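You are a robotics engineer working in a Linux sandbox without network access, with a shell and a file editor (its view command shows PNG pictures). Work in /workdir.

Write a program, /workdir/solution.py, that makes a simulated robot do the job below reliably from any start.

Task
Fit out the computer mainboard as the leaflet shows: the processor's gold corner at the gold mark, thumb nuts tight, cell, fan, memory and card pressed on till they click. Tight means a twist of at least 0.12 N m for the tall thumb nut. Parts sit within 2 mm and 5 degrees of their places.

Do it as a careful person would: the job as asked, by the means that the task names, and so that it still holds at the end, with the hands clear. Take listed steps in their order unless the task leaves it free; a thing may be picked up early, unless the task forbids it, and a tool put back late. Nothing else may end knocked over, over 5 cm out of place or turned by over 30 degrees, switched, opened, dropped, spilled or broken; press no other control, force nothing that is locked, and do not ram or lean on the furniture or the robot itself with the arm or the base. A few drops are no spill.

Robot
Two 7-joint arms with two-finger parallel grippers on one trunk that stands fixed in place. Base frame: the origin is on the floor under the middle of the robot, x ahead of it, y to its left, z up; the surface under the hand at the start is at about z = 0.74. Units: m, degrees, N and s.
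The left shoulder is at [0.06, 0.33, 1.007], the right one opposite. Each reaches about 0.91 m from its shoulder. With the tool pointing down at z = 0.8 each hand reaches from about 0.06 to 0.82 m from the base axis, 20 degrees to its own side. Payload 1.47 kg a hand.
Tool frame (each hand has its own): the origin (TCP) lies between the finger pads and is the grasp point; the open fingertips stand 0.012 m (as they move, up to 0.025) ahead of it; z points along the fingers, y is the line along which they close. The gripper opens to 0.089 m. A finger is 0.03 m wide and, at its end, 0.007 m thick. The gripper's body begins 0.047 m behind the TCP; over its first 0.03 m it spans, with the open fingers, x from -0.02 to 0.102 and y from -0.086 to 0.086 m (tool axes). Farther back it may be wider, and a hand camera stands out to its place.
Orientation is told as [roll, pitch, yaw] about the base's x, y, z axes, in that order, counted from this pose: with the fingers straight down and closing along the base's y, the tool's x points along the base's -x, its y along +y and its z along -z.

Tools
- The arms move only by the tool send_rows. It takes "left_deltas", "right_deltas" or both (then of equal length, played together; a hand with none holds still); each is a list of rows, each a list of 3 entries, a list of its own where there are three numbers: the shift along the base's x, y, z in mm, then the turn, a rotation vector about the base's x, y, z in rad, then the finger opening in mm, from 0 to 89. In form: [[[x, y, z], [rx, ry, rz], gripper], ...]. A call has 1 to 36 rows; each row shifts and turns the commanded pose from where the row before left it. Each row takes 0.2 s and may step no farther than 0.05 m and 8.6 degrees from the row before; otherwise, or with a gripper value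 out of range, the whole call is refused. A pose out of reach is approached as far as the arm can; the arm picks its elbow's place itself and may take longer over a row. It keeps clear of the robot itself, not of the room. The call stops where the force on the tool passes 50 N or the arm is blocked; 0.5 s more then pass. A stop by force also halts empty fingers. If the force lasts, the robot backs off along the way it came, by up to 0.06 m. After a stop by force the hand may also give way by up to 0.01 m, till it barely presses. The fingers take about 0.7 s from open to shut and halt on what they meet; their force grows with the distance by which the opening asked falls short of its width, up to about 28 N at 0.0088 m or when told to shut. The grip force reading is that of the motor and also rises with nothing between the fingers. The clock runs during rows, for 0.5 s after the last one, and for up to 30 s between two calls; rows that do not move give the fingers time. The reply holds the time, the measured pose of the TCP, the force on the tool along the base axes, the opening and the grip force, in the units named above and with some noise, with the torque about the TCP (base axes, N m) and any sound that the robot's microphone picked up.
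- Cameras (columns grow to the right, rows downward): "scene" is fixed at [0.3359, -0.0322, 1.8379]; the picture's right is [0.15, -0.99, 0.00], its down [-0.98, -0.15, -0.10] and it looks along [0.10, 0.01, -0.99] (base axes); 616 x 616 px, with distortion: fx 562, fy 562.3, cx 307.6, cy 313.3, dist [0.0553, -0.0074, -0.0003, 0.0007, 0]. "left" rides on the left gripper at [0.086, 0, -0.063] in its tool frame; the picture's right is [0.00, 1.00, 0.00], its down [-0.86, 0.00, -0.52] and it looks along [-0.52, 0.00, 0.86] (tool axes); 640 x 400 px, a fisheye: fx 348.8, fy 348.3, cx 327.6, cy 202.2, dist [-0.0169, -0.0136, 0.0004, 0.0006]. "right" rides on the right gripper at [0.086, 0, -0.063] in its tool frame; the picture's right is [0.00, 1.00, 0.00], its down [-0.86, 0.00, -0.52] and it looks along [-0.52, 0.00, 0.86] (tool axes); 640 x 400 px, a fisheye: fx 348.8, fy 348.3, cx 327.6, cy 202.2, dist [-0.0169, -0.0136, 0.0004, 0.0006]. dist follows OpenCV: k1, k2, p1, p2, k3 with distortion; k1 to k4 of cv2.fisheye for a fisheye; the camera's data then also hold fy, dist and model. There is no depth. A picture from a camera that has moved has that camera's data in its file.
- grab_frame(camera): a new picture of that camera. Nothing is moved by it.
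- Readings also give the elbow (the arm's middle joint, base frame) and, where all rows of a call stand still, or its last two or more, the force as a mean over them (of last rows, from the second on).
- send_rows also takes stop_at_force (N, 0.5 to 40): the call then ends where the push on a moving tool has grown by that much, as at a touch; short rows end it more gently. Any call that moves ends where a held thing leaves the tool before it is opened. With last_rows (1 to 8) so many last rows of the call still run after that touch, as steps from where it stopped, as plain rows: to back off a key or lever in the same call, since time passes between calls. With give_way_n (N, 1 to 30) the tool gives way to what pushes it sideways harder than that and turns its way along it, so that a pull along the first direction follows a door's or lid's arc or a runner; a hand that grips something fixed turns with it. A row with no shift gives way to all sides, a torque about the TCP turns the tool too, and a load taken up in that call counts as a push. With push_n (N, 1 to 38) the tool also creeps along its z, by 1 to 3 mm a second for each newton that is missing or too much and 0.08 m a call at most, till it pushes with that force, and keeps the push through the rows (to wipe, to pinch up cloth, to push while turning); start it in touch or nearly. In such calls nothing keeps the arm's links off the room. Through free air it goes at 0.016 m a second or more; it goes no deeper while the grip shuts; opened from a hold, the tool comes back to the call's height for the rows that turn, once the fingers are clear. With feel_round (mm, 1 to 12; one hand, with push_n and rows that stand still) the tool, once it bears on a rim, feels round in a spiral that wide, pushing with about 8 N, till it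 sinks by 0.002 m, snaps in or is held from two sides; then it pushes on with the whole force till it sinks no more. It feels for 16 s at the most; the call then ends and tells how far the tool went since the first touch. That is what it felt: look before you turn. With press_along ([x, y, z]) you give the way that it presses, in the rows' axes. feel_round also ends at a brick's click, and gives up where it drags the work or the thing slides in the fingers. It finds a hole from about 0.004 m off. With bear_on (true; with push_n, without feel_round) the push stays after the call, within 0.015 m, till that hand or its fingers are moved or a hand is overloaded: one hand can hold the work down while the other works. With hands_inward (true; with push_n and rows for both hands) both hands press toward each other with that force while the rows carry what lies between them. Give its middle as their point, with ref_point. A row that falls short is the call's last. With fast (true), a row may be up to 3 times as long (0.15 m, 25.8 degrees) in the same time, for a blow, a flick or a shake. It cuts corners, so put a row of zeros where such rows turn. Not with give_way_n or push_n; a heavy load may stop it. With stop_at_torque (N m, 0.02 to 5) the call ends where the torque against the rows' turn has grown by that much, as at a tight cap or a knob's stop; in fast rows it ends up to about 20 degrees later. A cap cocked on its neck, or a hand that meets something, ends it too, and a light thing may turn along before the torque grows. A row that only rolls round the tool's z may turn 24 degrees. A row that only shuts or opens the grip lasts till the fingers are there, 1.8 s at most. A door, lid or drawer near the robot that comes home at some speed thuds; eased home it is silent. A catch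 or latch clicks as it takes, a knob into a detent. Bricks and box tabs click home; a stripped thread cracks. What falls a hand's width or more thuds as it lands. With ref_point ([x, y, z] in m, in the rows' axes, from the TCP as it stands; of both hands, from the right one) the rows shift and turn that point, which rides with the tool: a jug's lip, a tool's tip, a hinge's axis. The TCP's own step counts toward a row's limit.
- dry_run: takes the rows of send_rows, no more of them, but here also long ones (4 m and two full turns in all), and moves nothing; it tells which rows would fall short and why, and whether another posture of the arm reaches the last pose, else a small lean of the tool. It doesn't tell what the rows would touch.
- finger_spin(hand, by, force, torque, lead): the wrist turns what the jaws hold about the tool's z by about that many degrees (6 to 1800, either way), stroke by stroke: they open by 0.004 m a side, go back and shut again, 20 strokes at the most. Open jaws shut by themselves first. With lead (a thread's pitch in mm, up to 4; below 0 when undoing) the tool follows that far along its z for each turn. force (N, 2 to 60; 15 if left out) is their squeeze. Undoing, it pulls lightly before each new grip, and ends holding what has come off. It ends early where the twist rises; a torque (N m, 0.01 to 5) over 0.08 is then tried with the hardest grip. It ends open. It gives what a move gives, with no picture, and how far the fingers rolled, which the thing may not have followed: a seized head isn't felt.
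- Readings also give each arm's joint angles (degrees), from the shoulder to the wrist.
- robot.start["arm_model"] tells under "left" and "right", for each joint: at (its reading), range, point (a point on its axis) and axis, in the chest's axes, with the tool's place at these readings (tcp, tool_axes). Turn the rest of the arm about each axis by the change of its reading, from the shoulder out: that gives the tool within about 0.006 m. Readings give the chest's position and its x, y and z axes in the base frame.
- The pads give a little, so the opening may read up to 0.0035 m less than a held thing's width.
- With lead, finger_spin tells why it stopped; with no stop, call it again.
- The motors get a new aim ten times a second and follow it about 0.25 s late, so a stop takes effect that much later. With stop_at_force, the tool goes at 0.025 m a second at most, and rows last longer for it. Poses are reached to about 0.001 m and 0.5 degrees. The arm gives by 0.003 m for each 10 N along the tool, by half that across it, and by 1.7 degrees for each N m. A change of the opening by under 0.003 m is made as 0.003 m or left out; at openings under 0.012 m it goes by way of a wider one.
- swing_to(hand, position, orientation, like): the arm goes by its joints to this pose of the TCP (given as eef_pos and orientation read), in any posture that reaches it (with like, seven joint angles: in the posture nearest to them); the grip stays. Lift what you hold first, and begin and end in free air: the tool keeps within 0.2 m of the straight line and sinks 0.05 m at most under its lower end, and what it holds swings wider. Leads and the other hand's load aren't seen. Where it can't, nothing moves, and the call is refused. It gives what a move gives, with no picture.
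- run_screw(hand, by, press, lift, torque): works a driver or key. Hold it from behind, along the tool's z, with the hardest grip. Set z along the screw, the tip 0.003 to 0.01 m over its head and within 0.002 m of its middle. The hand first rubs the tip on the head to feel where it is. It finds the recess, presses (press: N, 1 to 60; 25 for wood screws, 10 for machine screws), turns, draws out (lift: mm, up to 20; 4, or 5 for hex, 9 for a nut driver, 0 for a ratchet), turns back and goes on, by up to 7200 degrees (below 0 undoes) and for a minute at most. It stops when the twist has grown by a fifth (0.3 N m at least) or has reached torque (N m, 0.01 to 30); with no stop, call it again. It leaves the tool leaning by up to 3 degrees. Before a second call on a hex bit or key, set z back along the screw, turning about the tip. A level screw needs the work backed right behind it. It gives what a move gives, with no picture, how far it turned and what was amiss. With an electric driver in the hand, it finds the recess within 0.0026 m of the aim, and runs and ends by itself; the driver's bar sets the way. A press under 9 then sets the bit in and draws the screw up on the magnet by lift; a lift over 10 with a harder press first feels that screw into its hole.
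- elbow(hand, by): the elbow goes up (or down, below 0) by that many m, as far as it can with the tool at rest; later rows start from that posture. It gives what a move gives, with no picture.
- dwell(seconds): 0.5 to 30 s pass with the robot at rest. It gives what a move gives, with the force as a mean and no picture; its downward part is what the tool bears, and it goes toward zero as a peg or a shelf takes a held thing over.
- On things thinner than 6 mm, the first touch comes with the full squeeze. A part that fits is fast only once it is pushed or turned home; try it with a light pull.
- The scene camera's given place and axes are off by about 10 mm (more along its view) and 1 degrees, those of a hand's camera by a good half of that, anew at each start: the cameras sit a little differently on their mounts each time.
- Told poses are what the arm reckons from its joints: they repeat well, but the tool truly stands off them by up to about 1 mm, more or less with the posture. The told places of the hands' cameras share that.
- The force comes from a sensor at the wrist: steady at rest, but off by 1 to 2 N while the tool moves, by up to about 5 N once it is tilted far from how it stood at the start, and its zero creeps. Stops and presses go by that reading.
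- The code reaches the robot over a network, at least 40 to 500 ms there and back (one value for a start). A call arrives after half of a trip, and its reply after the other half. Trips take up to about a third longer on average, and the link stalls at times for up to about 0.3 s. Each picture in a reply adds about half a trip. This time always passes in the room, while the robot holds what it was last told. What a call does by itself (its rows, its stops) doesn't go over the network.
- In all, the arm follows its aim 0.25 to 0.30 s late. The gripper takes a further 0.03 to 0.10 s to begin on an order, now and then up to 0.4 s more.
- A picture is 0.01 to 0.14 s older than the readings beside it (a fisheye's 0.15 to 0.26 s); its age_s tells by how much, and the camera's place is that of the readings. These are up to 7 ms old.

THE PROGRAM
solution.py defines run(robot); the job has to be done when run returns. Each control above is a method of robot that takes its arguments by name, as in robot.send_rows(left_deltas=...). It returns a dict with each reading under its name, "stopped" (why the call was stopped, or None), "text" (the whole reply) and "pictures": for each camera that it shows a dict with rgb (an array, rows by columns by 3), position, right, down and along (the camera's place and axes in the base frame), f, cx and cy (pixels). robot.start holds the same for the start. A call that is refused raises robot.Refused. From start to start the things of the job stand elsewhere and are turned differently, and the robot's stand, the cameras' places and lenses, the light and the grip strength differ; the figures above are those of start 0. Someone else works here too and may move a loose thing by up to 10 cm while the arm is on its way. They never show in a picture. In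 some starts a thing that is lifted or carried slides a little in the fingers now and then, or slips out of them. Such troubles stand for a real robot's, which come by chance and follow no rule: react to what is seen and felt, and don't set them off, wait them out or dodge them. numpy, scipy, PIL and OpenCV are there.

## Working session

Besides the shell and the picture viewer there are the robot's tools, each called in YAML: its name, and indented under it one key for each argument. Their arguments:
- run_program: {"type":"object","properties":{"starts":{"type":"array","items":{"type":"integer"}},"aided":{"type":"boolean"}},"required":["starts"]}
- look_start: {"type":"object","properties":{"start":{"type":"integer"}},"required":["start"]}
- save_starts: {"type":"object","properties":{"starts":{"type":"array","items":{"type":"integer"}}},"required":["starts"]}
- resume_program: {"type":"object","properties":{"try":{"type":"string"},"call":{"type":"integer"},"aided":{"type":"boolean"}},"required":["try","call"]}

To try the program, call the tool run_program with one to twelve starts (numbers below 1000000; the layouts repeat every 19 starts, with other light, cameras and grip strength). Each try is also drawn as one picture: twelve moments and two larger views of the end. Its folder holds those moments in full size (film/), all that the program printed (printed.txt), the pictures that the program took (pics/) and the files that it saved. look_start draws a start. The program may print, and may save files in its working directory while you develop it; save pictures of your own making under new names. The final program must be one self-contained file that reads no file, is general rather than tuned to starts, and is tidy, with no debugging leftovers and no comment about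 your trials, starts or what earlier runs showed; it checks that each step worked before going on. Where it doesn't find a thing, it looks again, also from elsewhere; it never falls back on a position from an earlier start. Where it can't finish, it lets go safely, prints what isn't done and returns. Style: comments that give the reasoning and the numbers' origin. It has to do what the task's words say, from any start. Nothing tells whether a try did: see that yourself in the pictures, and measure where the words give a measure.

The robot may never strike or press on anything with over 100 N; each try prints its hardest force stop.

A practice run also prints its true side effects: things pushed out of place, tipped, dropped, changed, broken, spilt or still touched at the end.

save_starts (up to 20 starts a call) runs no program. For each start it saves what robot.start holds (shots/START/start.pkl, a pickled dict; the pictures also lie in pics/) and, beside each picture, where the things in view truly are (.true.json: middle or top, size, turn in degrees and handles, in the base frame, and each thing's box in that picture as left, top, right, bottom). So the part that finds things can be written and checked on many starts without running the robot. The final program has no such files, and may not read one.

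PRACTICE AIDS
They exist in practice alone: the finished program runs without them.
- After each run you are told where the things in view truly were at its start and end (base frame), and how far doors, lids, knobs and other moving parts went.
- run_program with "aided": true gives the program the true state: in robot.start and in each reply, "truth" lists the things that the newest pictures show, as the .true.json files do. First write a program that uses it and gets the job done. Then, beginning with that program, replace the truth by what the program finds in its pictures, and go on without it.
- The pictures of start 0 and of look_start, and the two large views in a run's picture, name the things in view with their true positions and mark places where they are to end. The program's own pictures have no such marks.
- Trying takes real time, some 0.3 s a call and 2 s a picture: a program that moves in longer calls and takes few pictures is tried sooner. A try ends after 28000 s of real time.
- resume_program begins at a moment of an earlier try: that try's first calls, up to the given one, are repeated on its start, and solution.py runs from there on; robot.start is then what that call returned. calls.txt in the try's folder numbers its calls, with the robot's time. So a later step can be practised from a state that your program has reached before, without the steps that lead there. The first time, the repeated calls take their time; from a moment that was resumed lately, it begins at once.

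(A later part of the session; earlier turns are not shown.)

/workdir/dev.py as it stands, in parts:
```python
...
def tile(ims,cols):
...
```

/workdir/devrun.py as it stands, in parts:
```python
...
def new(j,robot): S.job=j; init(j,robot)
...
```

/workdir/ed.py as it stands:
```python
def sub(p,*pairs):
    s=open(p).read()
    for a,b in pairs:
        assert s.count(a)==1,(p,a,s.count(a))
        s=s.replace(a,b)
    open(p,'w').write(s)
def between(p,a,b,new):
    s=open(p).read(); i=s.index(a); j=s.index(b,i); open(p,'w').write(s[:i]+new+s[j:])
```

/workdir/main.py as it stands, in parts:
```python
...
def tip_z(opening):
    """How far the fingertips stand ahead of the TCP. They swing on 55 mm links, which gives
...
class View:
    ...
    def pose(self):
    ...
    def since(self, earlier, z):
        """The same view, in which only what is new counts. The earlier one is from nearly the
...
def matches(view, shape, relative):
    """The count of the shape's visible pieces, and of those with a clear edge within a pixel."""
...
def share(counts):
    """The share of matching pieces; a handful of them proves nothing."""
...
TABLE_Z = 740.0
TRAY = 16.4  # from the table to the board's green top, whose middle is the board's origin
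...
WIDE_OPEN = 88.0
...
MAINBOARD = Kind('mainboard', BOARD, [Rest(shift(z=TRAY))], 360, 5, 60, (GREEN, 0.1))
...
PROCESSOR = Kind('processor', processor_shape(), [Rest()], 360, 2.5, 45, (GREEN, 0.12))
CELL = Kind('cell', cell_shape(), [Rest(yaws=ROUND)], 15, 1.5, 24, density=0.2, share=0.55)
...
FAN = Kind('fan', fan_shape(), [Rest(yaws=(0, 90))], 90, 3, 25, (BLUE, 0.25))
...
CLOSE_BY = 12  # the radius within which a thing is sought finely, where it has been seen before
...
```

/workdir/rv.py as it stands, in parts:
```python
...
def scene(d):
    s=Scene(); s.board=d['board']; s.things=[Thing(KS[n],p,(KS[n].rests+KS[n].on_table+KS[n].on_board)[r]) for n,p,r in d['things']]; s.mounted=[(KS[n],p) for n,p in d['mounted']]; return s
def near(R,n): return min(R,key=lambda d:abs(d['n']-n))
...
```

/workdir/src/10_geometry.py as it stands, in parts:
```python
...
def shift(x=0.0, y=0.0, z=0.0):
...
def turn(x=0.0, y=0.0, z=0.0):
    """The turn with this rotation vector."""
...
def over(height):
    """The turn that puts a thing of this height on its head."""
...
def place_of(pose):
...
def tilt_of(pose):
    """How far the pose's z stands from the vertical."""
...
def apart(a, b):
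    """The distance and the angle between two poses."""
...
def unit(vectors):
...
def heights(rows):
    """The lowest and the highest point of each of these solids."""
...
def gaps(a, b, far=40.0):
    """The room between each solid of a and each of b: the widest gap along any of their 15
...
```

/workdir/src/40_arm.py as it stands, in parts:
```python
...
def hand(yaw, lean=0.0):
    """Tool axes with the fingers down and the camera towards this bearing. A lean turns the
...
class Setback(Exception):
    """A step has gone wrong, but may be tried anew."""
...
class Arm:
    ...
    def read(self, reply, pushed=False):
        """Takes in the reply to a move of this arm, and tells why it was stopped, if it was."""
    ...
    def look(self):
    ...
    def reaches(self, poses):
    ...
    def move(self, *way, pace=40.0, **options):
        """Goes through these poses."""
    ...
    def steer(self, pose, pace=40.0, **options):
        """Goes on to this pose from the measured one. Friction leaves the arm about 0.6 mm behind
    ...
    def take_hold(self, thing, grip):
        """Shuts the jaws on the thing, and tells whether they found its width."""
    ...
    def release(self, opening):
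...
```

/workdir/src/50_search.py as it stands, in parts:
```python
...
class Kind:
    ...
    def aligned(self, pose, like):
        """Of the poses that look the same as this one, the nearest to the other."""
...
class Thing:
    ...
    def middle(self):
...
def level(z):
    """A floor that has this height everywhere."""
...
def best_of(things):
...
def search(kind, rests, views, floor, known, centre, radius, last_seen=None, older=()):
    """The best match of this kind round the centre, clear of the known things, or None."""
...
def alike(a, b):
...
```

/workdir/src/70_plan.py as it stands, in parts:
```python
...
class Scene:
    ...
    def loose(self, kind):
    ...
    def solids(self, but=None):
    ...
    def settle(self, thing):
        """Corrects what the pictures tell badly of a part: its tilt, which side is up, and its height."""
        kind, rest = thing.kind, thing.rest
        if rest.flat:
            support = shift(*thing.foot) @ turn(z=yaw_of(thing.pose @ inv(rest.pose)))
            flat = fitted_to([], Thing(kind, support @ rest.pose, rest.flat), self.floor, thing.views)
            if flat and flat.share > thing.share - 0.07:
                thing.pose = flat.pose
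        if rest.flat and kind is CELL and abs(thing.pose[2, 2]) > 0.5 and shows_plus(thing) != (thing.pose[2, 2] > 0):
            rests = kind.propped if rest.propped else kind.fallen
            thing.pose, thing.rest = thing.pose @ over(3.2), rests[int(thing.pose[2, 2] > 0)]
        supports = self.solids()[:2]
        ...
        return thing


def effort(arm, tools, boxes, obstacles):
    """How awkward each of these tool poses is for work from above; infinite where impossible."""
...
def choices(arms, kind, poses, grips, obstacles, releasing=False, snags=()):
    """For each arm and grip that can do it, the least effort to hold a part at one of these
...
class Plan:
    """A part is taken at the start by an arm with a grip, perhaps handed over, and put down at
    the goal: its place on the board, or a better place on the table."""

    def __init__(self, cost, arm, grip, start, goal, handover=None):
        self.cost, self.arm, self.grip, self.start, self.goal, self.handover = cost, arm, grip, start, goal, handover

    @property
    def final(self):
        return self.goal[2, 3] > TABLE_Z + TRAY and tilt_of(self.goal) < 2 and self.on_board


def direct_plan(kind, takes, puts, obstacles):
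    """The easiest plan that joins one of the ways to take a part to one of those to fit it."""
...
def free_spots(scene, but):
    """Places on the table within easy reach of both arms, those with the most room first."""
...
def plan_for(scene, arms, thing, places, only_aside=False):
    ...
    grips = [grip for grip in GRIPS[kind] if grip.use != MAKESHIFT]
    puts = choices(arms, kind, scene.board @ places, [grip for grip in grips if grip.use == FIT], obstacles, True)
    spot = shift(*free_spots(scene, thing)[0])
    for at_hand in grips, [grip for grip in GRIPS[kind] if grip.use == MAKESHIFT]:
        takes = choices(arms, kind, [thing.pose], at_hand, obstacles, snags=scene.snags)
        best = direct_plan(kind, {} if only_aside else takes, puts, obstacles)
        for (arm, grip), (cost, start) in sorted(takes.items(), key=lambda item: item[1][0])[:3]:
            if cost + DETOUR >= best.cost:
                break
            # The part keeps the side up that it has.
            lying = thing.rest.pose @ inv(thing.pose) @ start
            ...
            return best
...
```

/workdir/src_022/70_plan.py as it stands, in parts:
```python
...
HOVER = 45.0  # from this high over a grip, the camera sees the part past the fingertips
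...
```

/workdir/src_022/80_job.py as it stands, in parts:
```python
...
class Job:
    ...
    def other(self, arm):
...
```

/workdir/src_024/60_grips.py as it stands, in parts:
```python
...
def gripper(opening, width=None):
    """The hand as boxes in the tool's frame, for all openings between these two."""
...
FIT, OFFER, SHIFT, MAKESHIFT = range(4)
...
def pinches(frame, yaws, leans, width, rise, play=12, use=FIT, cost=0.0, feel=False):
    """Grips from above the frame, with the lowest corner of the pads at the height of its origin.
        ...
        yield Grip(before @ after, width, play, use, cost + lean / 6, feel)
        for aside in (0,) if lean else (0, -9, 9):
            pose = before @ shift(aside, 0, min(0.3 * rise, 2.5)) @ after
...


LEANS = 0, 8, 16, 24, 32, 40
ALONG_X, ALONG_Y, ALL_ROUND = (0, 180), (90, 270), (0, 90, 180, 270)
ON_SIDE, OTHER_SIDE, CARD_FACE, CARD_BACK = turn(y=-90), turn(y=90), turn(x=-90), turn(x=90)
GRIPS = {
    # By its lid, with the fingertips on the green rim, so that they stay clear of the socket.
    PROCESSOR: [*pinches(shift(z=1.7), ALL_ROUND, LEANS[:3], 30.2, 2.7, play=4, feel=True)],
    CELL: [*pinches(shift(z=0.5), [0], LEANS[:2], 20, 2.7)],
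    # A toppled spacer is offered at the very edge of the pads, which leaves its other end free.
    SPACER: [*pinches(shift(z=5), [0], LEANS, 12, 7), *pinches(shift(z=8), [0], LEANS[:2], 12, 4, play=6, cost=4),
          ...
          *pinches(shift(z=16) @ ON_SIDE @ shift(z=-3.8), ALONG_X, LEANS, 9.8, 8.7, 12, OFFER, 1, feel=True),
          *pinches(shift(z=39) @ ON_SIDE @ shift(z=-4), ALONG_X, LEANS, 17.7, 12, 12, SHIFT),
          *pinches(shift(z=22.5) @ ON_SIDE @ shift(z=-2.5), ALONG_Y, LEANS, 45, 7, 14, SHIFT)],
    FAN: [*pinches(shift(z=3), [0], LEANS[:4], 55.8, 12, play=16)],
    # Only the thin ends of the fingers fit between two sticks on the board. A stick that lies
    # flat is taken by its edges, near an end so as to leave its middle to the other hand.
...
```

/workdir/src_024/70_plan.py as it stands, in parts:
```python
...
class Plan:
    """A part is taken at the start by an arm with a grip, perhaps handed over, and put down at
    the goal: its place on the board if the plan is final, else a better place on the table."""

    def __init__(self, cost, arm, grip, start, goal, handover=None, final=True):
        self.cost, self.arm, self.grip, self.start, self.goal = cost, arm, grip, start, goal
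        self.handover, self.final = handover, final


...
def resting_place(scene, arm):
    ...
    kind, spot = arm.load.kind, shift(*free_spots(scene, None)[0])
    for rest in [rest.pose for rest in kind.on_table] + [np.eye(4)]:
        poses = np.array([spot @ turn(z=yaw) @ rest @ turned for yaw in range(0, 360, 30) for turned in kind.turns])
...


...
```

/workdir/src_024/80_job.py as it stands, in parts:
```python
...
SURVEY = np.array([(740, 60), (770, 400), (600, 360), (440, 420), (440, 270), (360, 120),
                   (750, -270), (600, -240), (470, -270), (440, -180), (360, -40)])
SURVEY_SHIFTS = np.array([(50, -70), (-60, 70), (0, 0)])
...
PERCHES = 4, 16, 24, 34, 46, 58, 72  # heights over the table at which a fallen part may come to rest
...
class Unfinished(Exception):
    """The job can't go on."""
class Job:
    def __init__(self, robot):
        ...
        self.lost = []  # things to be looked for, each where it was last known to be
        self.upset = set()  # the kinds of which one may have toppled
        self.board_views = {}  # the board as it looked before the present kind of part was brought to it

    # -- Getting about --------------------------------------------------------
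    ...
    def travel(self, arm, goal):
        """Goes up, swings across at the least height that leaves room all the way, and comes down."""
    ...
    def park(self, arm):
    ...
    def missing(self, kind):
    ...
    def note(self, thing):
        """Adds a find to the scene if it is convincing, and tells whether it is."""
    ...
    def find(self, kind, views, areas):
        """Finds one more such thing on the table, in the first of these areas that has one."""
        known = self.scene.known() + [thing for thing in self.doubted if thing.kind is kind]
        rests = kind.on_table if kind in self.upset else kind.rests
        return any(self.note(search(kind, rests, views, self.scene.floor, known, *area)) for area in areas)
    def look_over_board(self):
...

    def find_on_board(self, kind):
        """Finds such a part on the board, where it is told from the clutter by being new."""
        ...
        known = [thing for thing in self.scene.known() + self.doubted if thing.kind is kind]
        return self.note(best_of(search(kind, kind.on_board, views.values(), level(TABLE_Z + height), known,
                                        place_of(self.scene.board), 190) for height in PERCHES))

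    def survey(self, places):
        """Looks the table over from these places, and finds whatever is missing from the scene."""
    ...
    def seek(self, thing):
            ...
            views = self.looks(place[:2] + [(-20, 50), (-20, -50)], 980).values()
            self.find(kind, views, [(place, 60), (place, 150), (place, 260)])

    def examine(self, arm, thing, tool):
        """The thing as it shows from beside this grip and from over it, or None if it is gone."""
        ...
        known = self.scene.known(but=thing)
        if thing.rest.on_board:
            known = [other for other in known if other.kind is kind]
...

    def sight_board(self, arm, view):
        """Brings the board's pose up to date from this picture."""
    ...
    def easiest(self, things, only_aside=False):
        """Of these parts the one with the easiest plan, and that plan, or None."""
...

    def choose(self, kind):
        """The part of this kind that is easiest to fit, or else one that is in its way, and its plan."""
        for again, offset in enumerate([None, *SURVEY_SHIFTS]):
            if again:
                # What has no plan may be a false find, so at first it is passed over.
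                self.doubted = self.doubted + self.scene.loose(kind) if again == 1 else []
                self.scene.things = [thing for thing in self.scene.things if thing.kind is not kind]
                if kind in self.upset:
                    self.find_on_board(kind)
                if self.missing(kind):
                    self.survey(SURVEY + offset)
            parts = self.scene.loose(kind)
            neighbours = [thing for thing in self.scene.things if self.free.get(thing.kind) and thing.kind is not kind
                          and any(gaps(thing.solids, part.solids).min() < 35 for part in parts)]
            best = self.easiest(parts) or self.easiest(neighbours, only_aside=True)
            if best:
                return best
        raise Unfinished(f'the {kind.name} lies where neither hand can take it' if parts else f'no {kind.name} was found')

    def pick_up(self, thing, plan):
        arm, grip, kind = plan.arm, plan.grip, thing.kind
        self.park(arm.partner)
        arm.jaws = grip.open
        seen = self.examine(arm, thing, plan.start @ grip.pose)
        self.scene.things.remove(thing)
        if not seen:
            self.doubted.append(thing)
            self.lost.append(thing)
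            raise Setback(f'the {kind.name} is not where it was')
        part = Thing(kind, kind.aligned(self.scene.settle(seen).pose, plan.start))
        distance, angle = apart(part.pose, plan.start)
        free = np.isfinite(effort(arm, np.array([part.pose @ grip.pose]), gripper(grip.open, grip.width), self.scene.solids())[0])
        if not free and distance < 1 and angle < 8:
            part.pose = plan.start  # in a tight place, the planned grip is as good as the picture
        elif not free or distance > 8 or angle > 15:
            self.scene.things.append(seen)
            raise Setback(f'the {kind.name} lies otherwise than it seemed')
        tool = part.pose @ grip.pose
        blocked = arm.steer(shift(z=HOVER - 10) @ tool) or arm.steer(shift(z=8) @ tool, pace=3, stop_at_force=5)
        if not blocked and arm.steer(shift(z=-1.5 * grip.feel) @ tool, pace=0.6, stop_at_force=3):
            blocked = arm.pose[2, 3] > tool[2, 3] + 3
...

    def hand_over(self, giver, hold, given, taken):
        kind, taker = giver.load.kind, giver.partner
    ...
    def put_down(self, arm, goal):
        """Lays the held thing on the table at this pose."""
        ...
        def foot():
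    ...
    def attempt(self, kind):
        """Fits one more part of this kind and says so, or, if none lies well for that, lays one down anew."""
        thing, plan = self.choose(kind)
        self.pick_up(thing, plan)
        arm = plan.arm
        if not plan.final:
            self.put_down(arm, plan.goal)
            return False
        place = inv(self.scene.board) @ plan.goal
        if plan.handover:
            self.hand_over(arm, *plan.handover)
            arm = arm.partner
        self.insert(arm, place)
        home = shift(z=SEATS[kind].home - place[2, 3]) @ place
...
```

```bash
cd /workdir; python3 - <<'E'
from ed import *
sub('src/70_plan.py',
('''    the goal: its place on the board, or a better place on the table."""

    def __init__(self, cost, arm, grip, start, goal, handover=None):
        self.cost, self.arm, self.grip, self.start, self.goal, self.handover = cost, arm, grip, start, goal, handover

    @property
    def final(self):
        return self.goal[2, 3] > TABLE_Z + TRAY and tilt_of(self.goal) < 2 and self.on_board
''','''    the goal: its place on the board if the plan is final, else a better place on the table."""

    def __init__(self, cost, arm, grip, start, goal, handover=None, final=True):
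        self.cost, self.arm, self.grip, self.start, self.goal = cost, arm, grip, start, goal
        self.handover, self.final = handover, final
'''),
('''    puts = choices(arms, kind, scene.board @ places, [grip for grip in grips if grip.use == FIT], obstacles, True)
    spot = shift(*free_spots(scene, thing)[0])
''','''    spot = shift(*free_spots(scene, thing)[0])
    upside_down = tilt_of(thing.pose) > 140
    if upside_down:  # it is turned over from hand to hand, and laid down to be looked at anew
        goals = [spot @ shift(z=3) @ turn(z=yaw) for yaw in range(0, kind.symmetry, 45)]
        puts = choices(arms, kind, goals, [grip for grip in grips if grip.use != OFFER and not grip.feel], obstacles)
    else:
        puts = choices(arms, kind, scene.board @ places, [grip for grip in grips if grip.use == FIT], obstacles, True)
'''),
('''        best = direct_plan(kind, {} if only_aside else takes, puts, obstacles)
''','''        best = direct_plan(kind, {} if only_aside else takes, puts, obstacles)
        best.final = not upside_down
'''))
s=open('src/70_plan.py').read().rstrip('\n')+'''


def nudge_for(scene, arms, thing):
    """The best way to push a part that no hand can take, or to tip it over, with a fingertip:
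    the arm, its opening, and the tool's first and last pose. None if there is no way."""
    obstacles = scene.solids(but=thing)
    bottom, top = np.min(heights(thing.solids)), np.max(heights(thing.solids))
    walls = obstacles[heights(obstacles)[1] > bottom + 4]
    best, back = (np.inf, None), np.arange(2, 110, 2.0)
    for bearing in range(0, 360, 15):
        ahead = turn(z=bearing)[:3, 0]
        path = np.array([shift(*by * ahead) @ thing.pose for by in range(0, 31, 5)])
        room = gaps(solids(path, thing.kind.shape.boxes), walls, 20).min((1, 2))
        steps = np.cumprod(room > min(room[0], 0) - 1).sum() - 1
        if steps < 2:
            continue
        for yaw, opening, z in itertools.product(ALL_ROUND, (0, 40, WIDE_OPEN), (bottom + 1.5, (bottom + top) / 2, top - 2.5)):
            # The fingertip is drawn back from the part's middle till it is clear of it.
            tool = shift(*thing.middle[:2], z) @ hand(bearing + yaw) @ shift(0, -(opening / 2 + 3.5) * (opening > 0), -tip_z(opening))
            tools = np.tile(tool, (len(back), 1, 1))
            tools[:, :3, 3] -= back[:, None] * ahead
            first = tools[(gaps(solids(tools, gripper(opening)), thing.solids, 2).min((1, 2)) > 1.5).argmax()]
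            way = np.array([shift(*by * ahead) @ first for by in np.linspace(0, 5 * steps + 2, 4)])
            tried = sum(apart(first, snag)[0] < 8 for snag in scene.snags)
            for arm in arms:
                if 6 * tried - room[steps] < best[0]:
                    cost = effort(arm, way, gripper(opening), obstacles).max() + 6 * tried - room[steps]
                    if cost < best[0]:
                        best = cost, (arm, opening, way[0], way[-1])
    return best[1]
'''
open('src/70_plan.py','w').write(s)
sub('src/60_grips.py',
('''        for aside in (0,) if lean else (0, -9, 9):''','''        for aside in (0,) if lean else (0, -7, 7, -12, 12):'''),
('''    PROCESSOR: [*pinches(shift(z=1.7), ALL_ROUND, LEANS[:3], 30.2, 2.7, play=4, feel=True)],
    CELL: [*pinches(shift(z=0.5), [0], LEANS[:2], 20, 2.7)],
''','''    # Where its edges stand free, it can be taken by them, from either side.
    PROCESSOR: [*pinches(shift(z=1.7), ALL_ROUND, LEANS[:3], 30.2, 2.7, play=4, feel=True),
                *pinches(shift(z=-2.5), ALL_ROUND, LEANS[:2], 37.5, 6, use=SHIFT),
                *pinches(over(3.3), ALL_ROUND, LEANS[:2], 37.5, 6, use=OFFER)],
    # Two hands can hold the cell's rim at once if one of them uses only a corner of its pads.
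    CELL: [*pinches(shift(z=0.5), [0], LEANS[:2], 20, 2.7), *pinches(shift(z=0.3), [0], LEANS[2:5], 20, 2.7, use=SHIFT),
           *pinches(shift(3, 0, -2.5), [0], LEANS[4:], 20, 2.7, use=SHIFT), *pinches(over(2.7), [0], LEANS[:1], 20, 2.7, use=OFFER)],
'''),
('''          *pinches(shift(z=39) @ ON_SIDE''','''          *pinches(over(18), [0], LEANS[:4], 9.8, 18, 16, OFFER),
          *pinches(shift(z=39) @ ON_SIDE'''),
('''    FAN: [*pinches(shift(z=3), [0], LEANS[:4], 55.8, 12, play=16)],
''','''    FAN: [*pinches(shift(z=3), [0], LEANS[:4], 55.8, 12, play=16),
          *(grip for frame in (over(12), shift(z=7.5) @ ON_SIDE @ shift(z=6)) for grip in pinches(frame, ALONG_X, LEANS[:3], 55.8, 12, 16, OFFER))],
'''))
sub('src/80_job.py',
('''        self.upset = set()  # the kinds of which one may have toppled
''','''        self.upset = set()  # the kinds of which one may have toppled
        self.fumbles = 0  # grips that have failed in a row
'''),
('kind.on_table if kind in self.upset else kind.rests','kind.fallen if kind in self.upset else kind.rests'))
between('src/80_job.py','    def find_on_board(self, kind):','    def survey(','''    def find_propped(self, kind, views, known, centre, radius):
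        """Finds such a part at whatever height and slant it has come to rest."""
        return self.note(best_of(search(kind, kind.propped, views, level(TABLE_Z + height), known, centre, radius) for height in PERCHES))

    def find_on_board(self, kind):
        """Finds such a part on or beside the board, where it is told from the clutter by being new."""
        views = [view.since(self.board_views[number], TABLE_Z + TRAY)
                 for number, view in self.look_over_board().items() if number in self.board_views]
        known = [thing for thing in self.scene.known() + self.doubted if thing.kind is kind]
        return self.find_propped(kind, views, known, place_of(self.scene.board), 190)

''')
sub('src/80_job.py',
('''            self.find(kind, views, [(place, 60), (place, 150), (place, 260)])
''','''            if not self.find(kind, views, [(place, 60), (place, 150), (place, 260)]):
                known = [thing for thing in self.scene.known() + self.doubted if thing.kind in (kind, MAINBOARD)]
                self.find_propped(kind, views, known, place, 100)
'''))
between('src/80_job.py','    def examine(self, arm, thing, tool):','    def sight_board(','''    def close_ups(self, arm, tool):
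        """Pictures from beside this grip and from over it, where the hand then stays."""
        self.park(arm.partner)
        hover = shift(z=HOVER) @ tool
        beside = (tool @ shift(*aside, -70) for aside in ((0, 45), (0, -45), (30, 0), (-30, 0)))
        self.travel(arm, next((pose for pose in beside if arm.reaches(pose)[0] and self.room(arm, [pose])[0] > 10), hover))
        views = [arm.look()]
        arm.move(shift(z=max(0, arm.aim[2, 3] - hover[2, 3])) @ hover, hover)
        return views + [arm.look()]

    def examine(self, arm, thing, tool):
        """Looks closely at the thing that is to be taken with this grip, and returns it as it really lies."""
        kind, views = thing.kind, self.close_ups(arm, tool)
        self.scene.things.remove(thing)
        known, floor, rests = self.scene.known(), self.scene.floor, kind.fallen if thing.rest.flat else kind.rests
        # What lies awkwardly shows differently from each side, so the pictures of it are gathered.
        older = thing.views if thing.looks or thing.rest.flat else []
        if thing.rest.propped:
            alike_ones = [other for other in known if other.kind is kind]
            seen = search(kind, kind.propped, views, level(thing.foot[2]), alike_ones, thing.foot, CLOSE_BY, thing, older)
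        else:
            seen = search(kind, rests, views, floor, known, thing.foot, CLOSE_BY, thing, older)
        lately = share([matches(view, kind.shape, inv(view.pose) @ seen.pose) for view in seen.views[:2]]) if seen else 0
        if lately < 0.6:
            # Someone may have moved it, by 100 mm at the most.
            far = search(kind, rests, views, floor, known, thing.foot, 130)
            moved = far and far.share > max(0.55, lately) and not (seen and alike(far, seen))
            seen = far if moved else seen if lately > 0.8 * kind.share else None
        if not seen:
            self.doubted.append(thing)
            self.lost.append(thing)
            raise Setback(f'the {kind.name} is not where it was')
        seen.looks = thing.looks + 1
        self.scene.things.append(self.scene.settle(seen))
        return seen

''')
between('src/80_job.py','    def choose(self, kind):','    def hand_over(','''    def choose(self, kind):
        """The part of this kind that is easiest to fit, or else one that is in its way, and its
        plan. Without a plan, the part is to be nudged."""
        for again, offset in enumerate([None, *SURVEY_SHIFTS]):
            if again:
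                # What can't even be nudged may be a false find, so at first it is passed over.
                self.doubted = self.doubted + self.scene.loose(kind) if again == 1 else []
                self.scene.things = [thing for thing in self.scene.things if thing.kind is not kind]
                if kind in self.upset:
                    self.find_on_board(kind)
                if self.missing(kind):
                    self.survey(SURVEY + offset)
            parts = self.scene.loose(kind)
            best = self.easiest(parts)
            if best and self.fumbles < 3:
                return best
            for part in [best[0]] if best else parts:
                if nudge_for(self.scene, self.arms, part):
                    return part, None
            neighbours = [thing for thing in self.scene.things if self.free.get(thing.kind) and thing.kind is not kind
                          and any(gaps(thing.solids, part.solids).min() < 35 for part in parts)]
            best = best or self.easiest(neighbours, only_aside=True)
            if best:
                return best
        raise Unfinished(f'the {kind.name} lies where neither hand can take it' if parts else f'no {kind.name} was found')

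    def nudge(self, thing):
        """Pushes the thing a little way, unless it has first to be looked at closely."""
        arm, arm.jaws, first, last = nudge_for(self.scene, self.arms, thing)
        if not thing.looks:
            self.examine(arm, thing, first)
            return
        self.park(arm.partner)
        self.travel(arm, shift(z=HOVER) @ first)
        self.scene.things.remove(thing)
        self.scene.snags.append(first)
        self.lost.append(thing)
        self.fumbles = 0
        if not arm.steer(first, pace=2, stop_at_force=4):
            arm.steer(last, pace=1.5, stop_at_force=5)
        arm.move(shift(*2 * unit(place_of(first) - place_of(last))) @ arm.pose, shift(z=HOVER) @ arm.pose, pace=10)

    def pick_up(self, thing, plan):
        arm, grip, kind = plan.arm, plan.grip, thing.kind
        arm.jaws = grip.open
        seen = self.examine(arm, thing, plan.start @ grip.pose)
        part = Thing(kind, kind.aligned(seen.pose, plan.start))
        distance, angle = apart(part.pose, plan.start)
        obstacles = self.scene.solids(but=seen)
        free = np.isfinite(effort(arm, np.array([part.pose @ grip.pose]), gripper(grip.open, grip.width), obstacles)[0])
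        if not free and distance < min(seen.looks, 3) and angle < 8 * min(seen.looks, 2):
            part.pose = plan.start  # in a tight place, the planned grip is as good as the picture
        elif not free or distance > 8 or angle > 15:
            self.fumbles += seen.looks > 2
            raise Setback(f'the {kind.name} lies otherwise than it seemed')
        self.scene.things.remove(seen)
        tool = part.pose @ grip.pose
        blocked = arm.steer(shift(z=HOVER - 10) @ tool) or arm.steer(shift(z=8) @ tool, pace=3, stop_at_force=5)
        if not blocked and arm.steer(shift(z=-1.5 * grip.feel) @ tool, pace=0.6, stop_at_force=3):
            blocked = arm.pose[2, 3] > tool[2, 3] + 3
            arm.move(shift(z=0.5) @ arm.pose)
        # No part weighs more than 2 N, so one that holds the hand back is caught on something.
        if blocked or not arm.take_hold(part, grip) or arm.move(shift(z=20) @ arm.aim, pace=4, stop_at_force=10):
            arm.release(grip.open)
            arm.move(shift(z=HOVER) @ tool)
            self.scene.snags.append(tool)
            self.lost.append(seen)
            self.fumbles += 1
            raise Setback(f'the fingers did not get hold of the {kind.name}')
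        self.fumbles = 0
        arm.move(shift(z=HOVER - 20) @ arm.aim)

''')
sub('src/80_job.py',
('''        """Fits one more part of this kind and says so, or, if none lies well for that, lays one down anew."""
        thing, plan = self.choose(kind)
        self.pick_up(thing, plan)
        arm = plan.arm
        if not plan.final:
            self.put_down(arm, plan.goal)
            return False
        place = inv(self.scene.board) @ plan.goal
        if plan.handover:
            self.hand_over(arm, *plan.handover)
            arm = arm.partner
''','''        """Fits one more part of this kind and says so, or, if none lies well for that, shifts one."""
        thing, plan = self.choose(kind)
        if not plan:
            self.nudge(thing)
            return False
        self.pick_up(thing, plan)
        arm, place = plan.arm, inv(self.scene.board) @ plan.goal
        if plan.handover:
            self.hand_over(arm, *plan.handover)
            arm = arm.partner
        if not plan.final:
            self.put_down(arm, plan.goal)
            return False
'''))
for f in 'devrun.py','rv.py':
    s=open(f).read().replace('.on_table','.fallen').replace('kind.on_board','kind.propped').replace('].on_board','].propped').replace('rest.on_board','rest.propped'); open(f,'w').write(s)
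E
python3 -c "
from dev import *
print({k.name:len(g) for k,g in GRIPS.items()})"
```

```text
{'processor': 104, 'cell': 24, 'spacer': 90, 'heat sink': 24, 'thumb nut': 152, 'fan': 52, 'memory stick': 208, 'card': 116}
```

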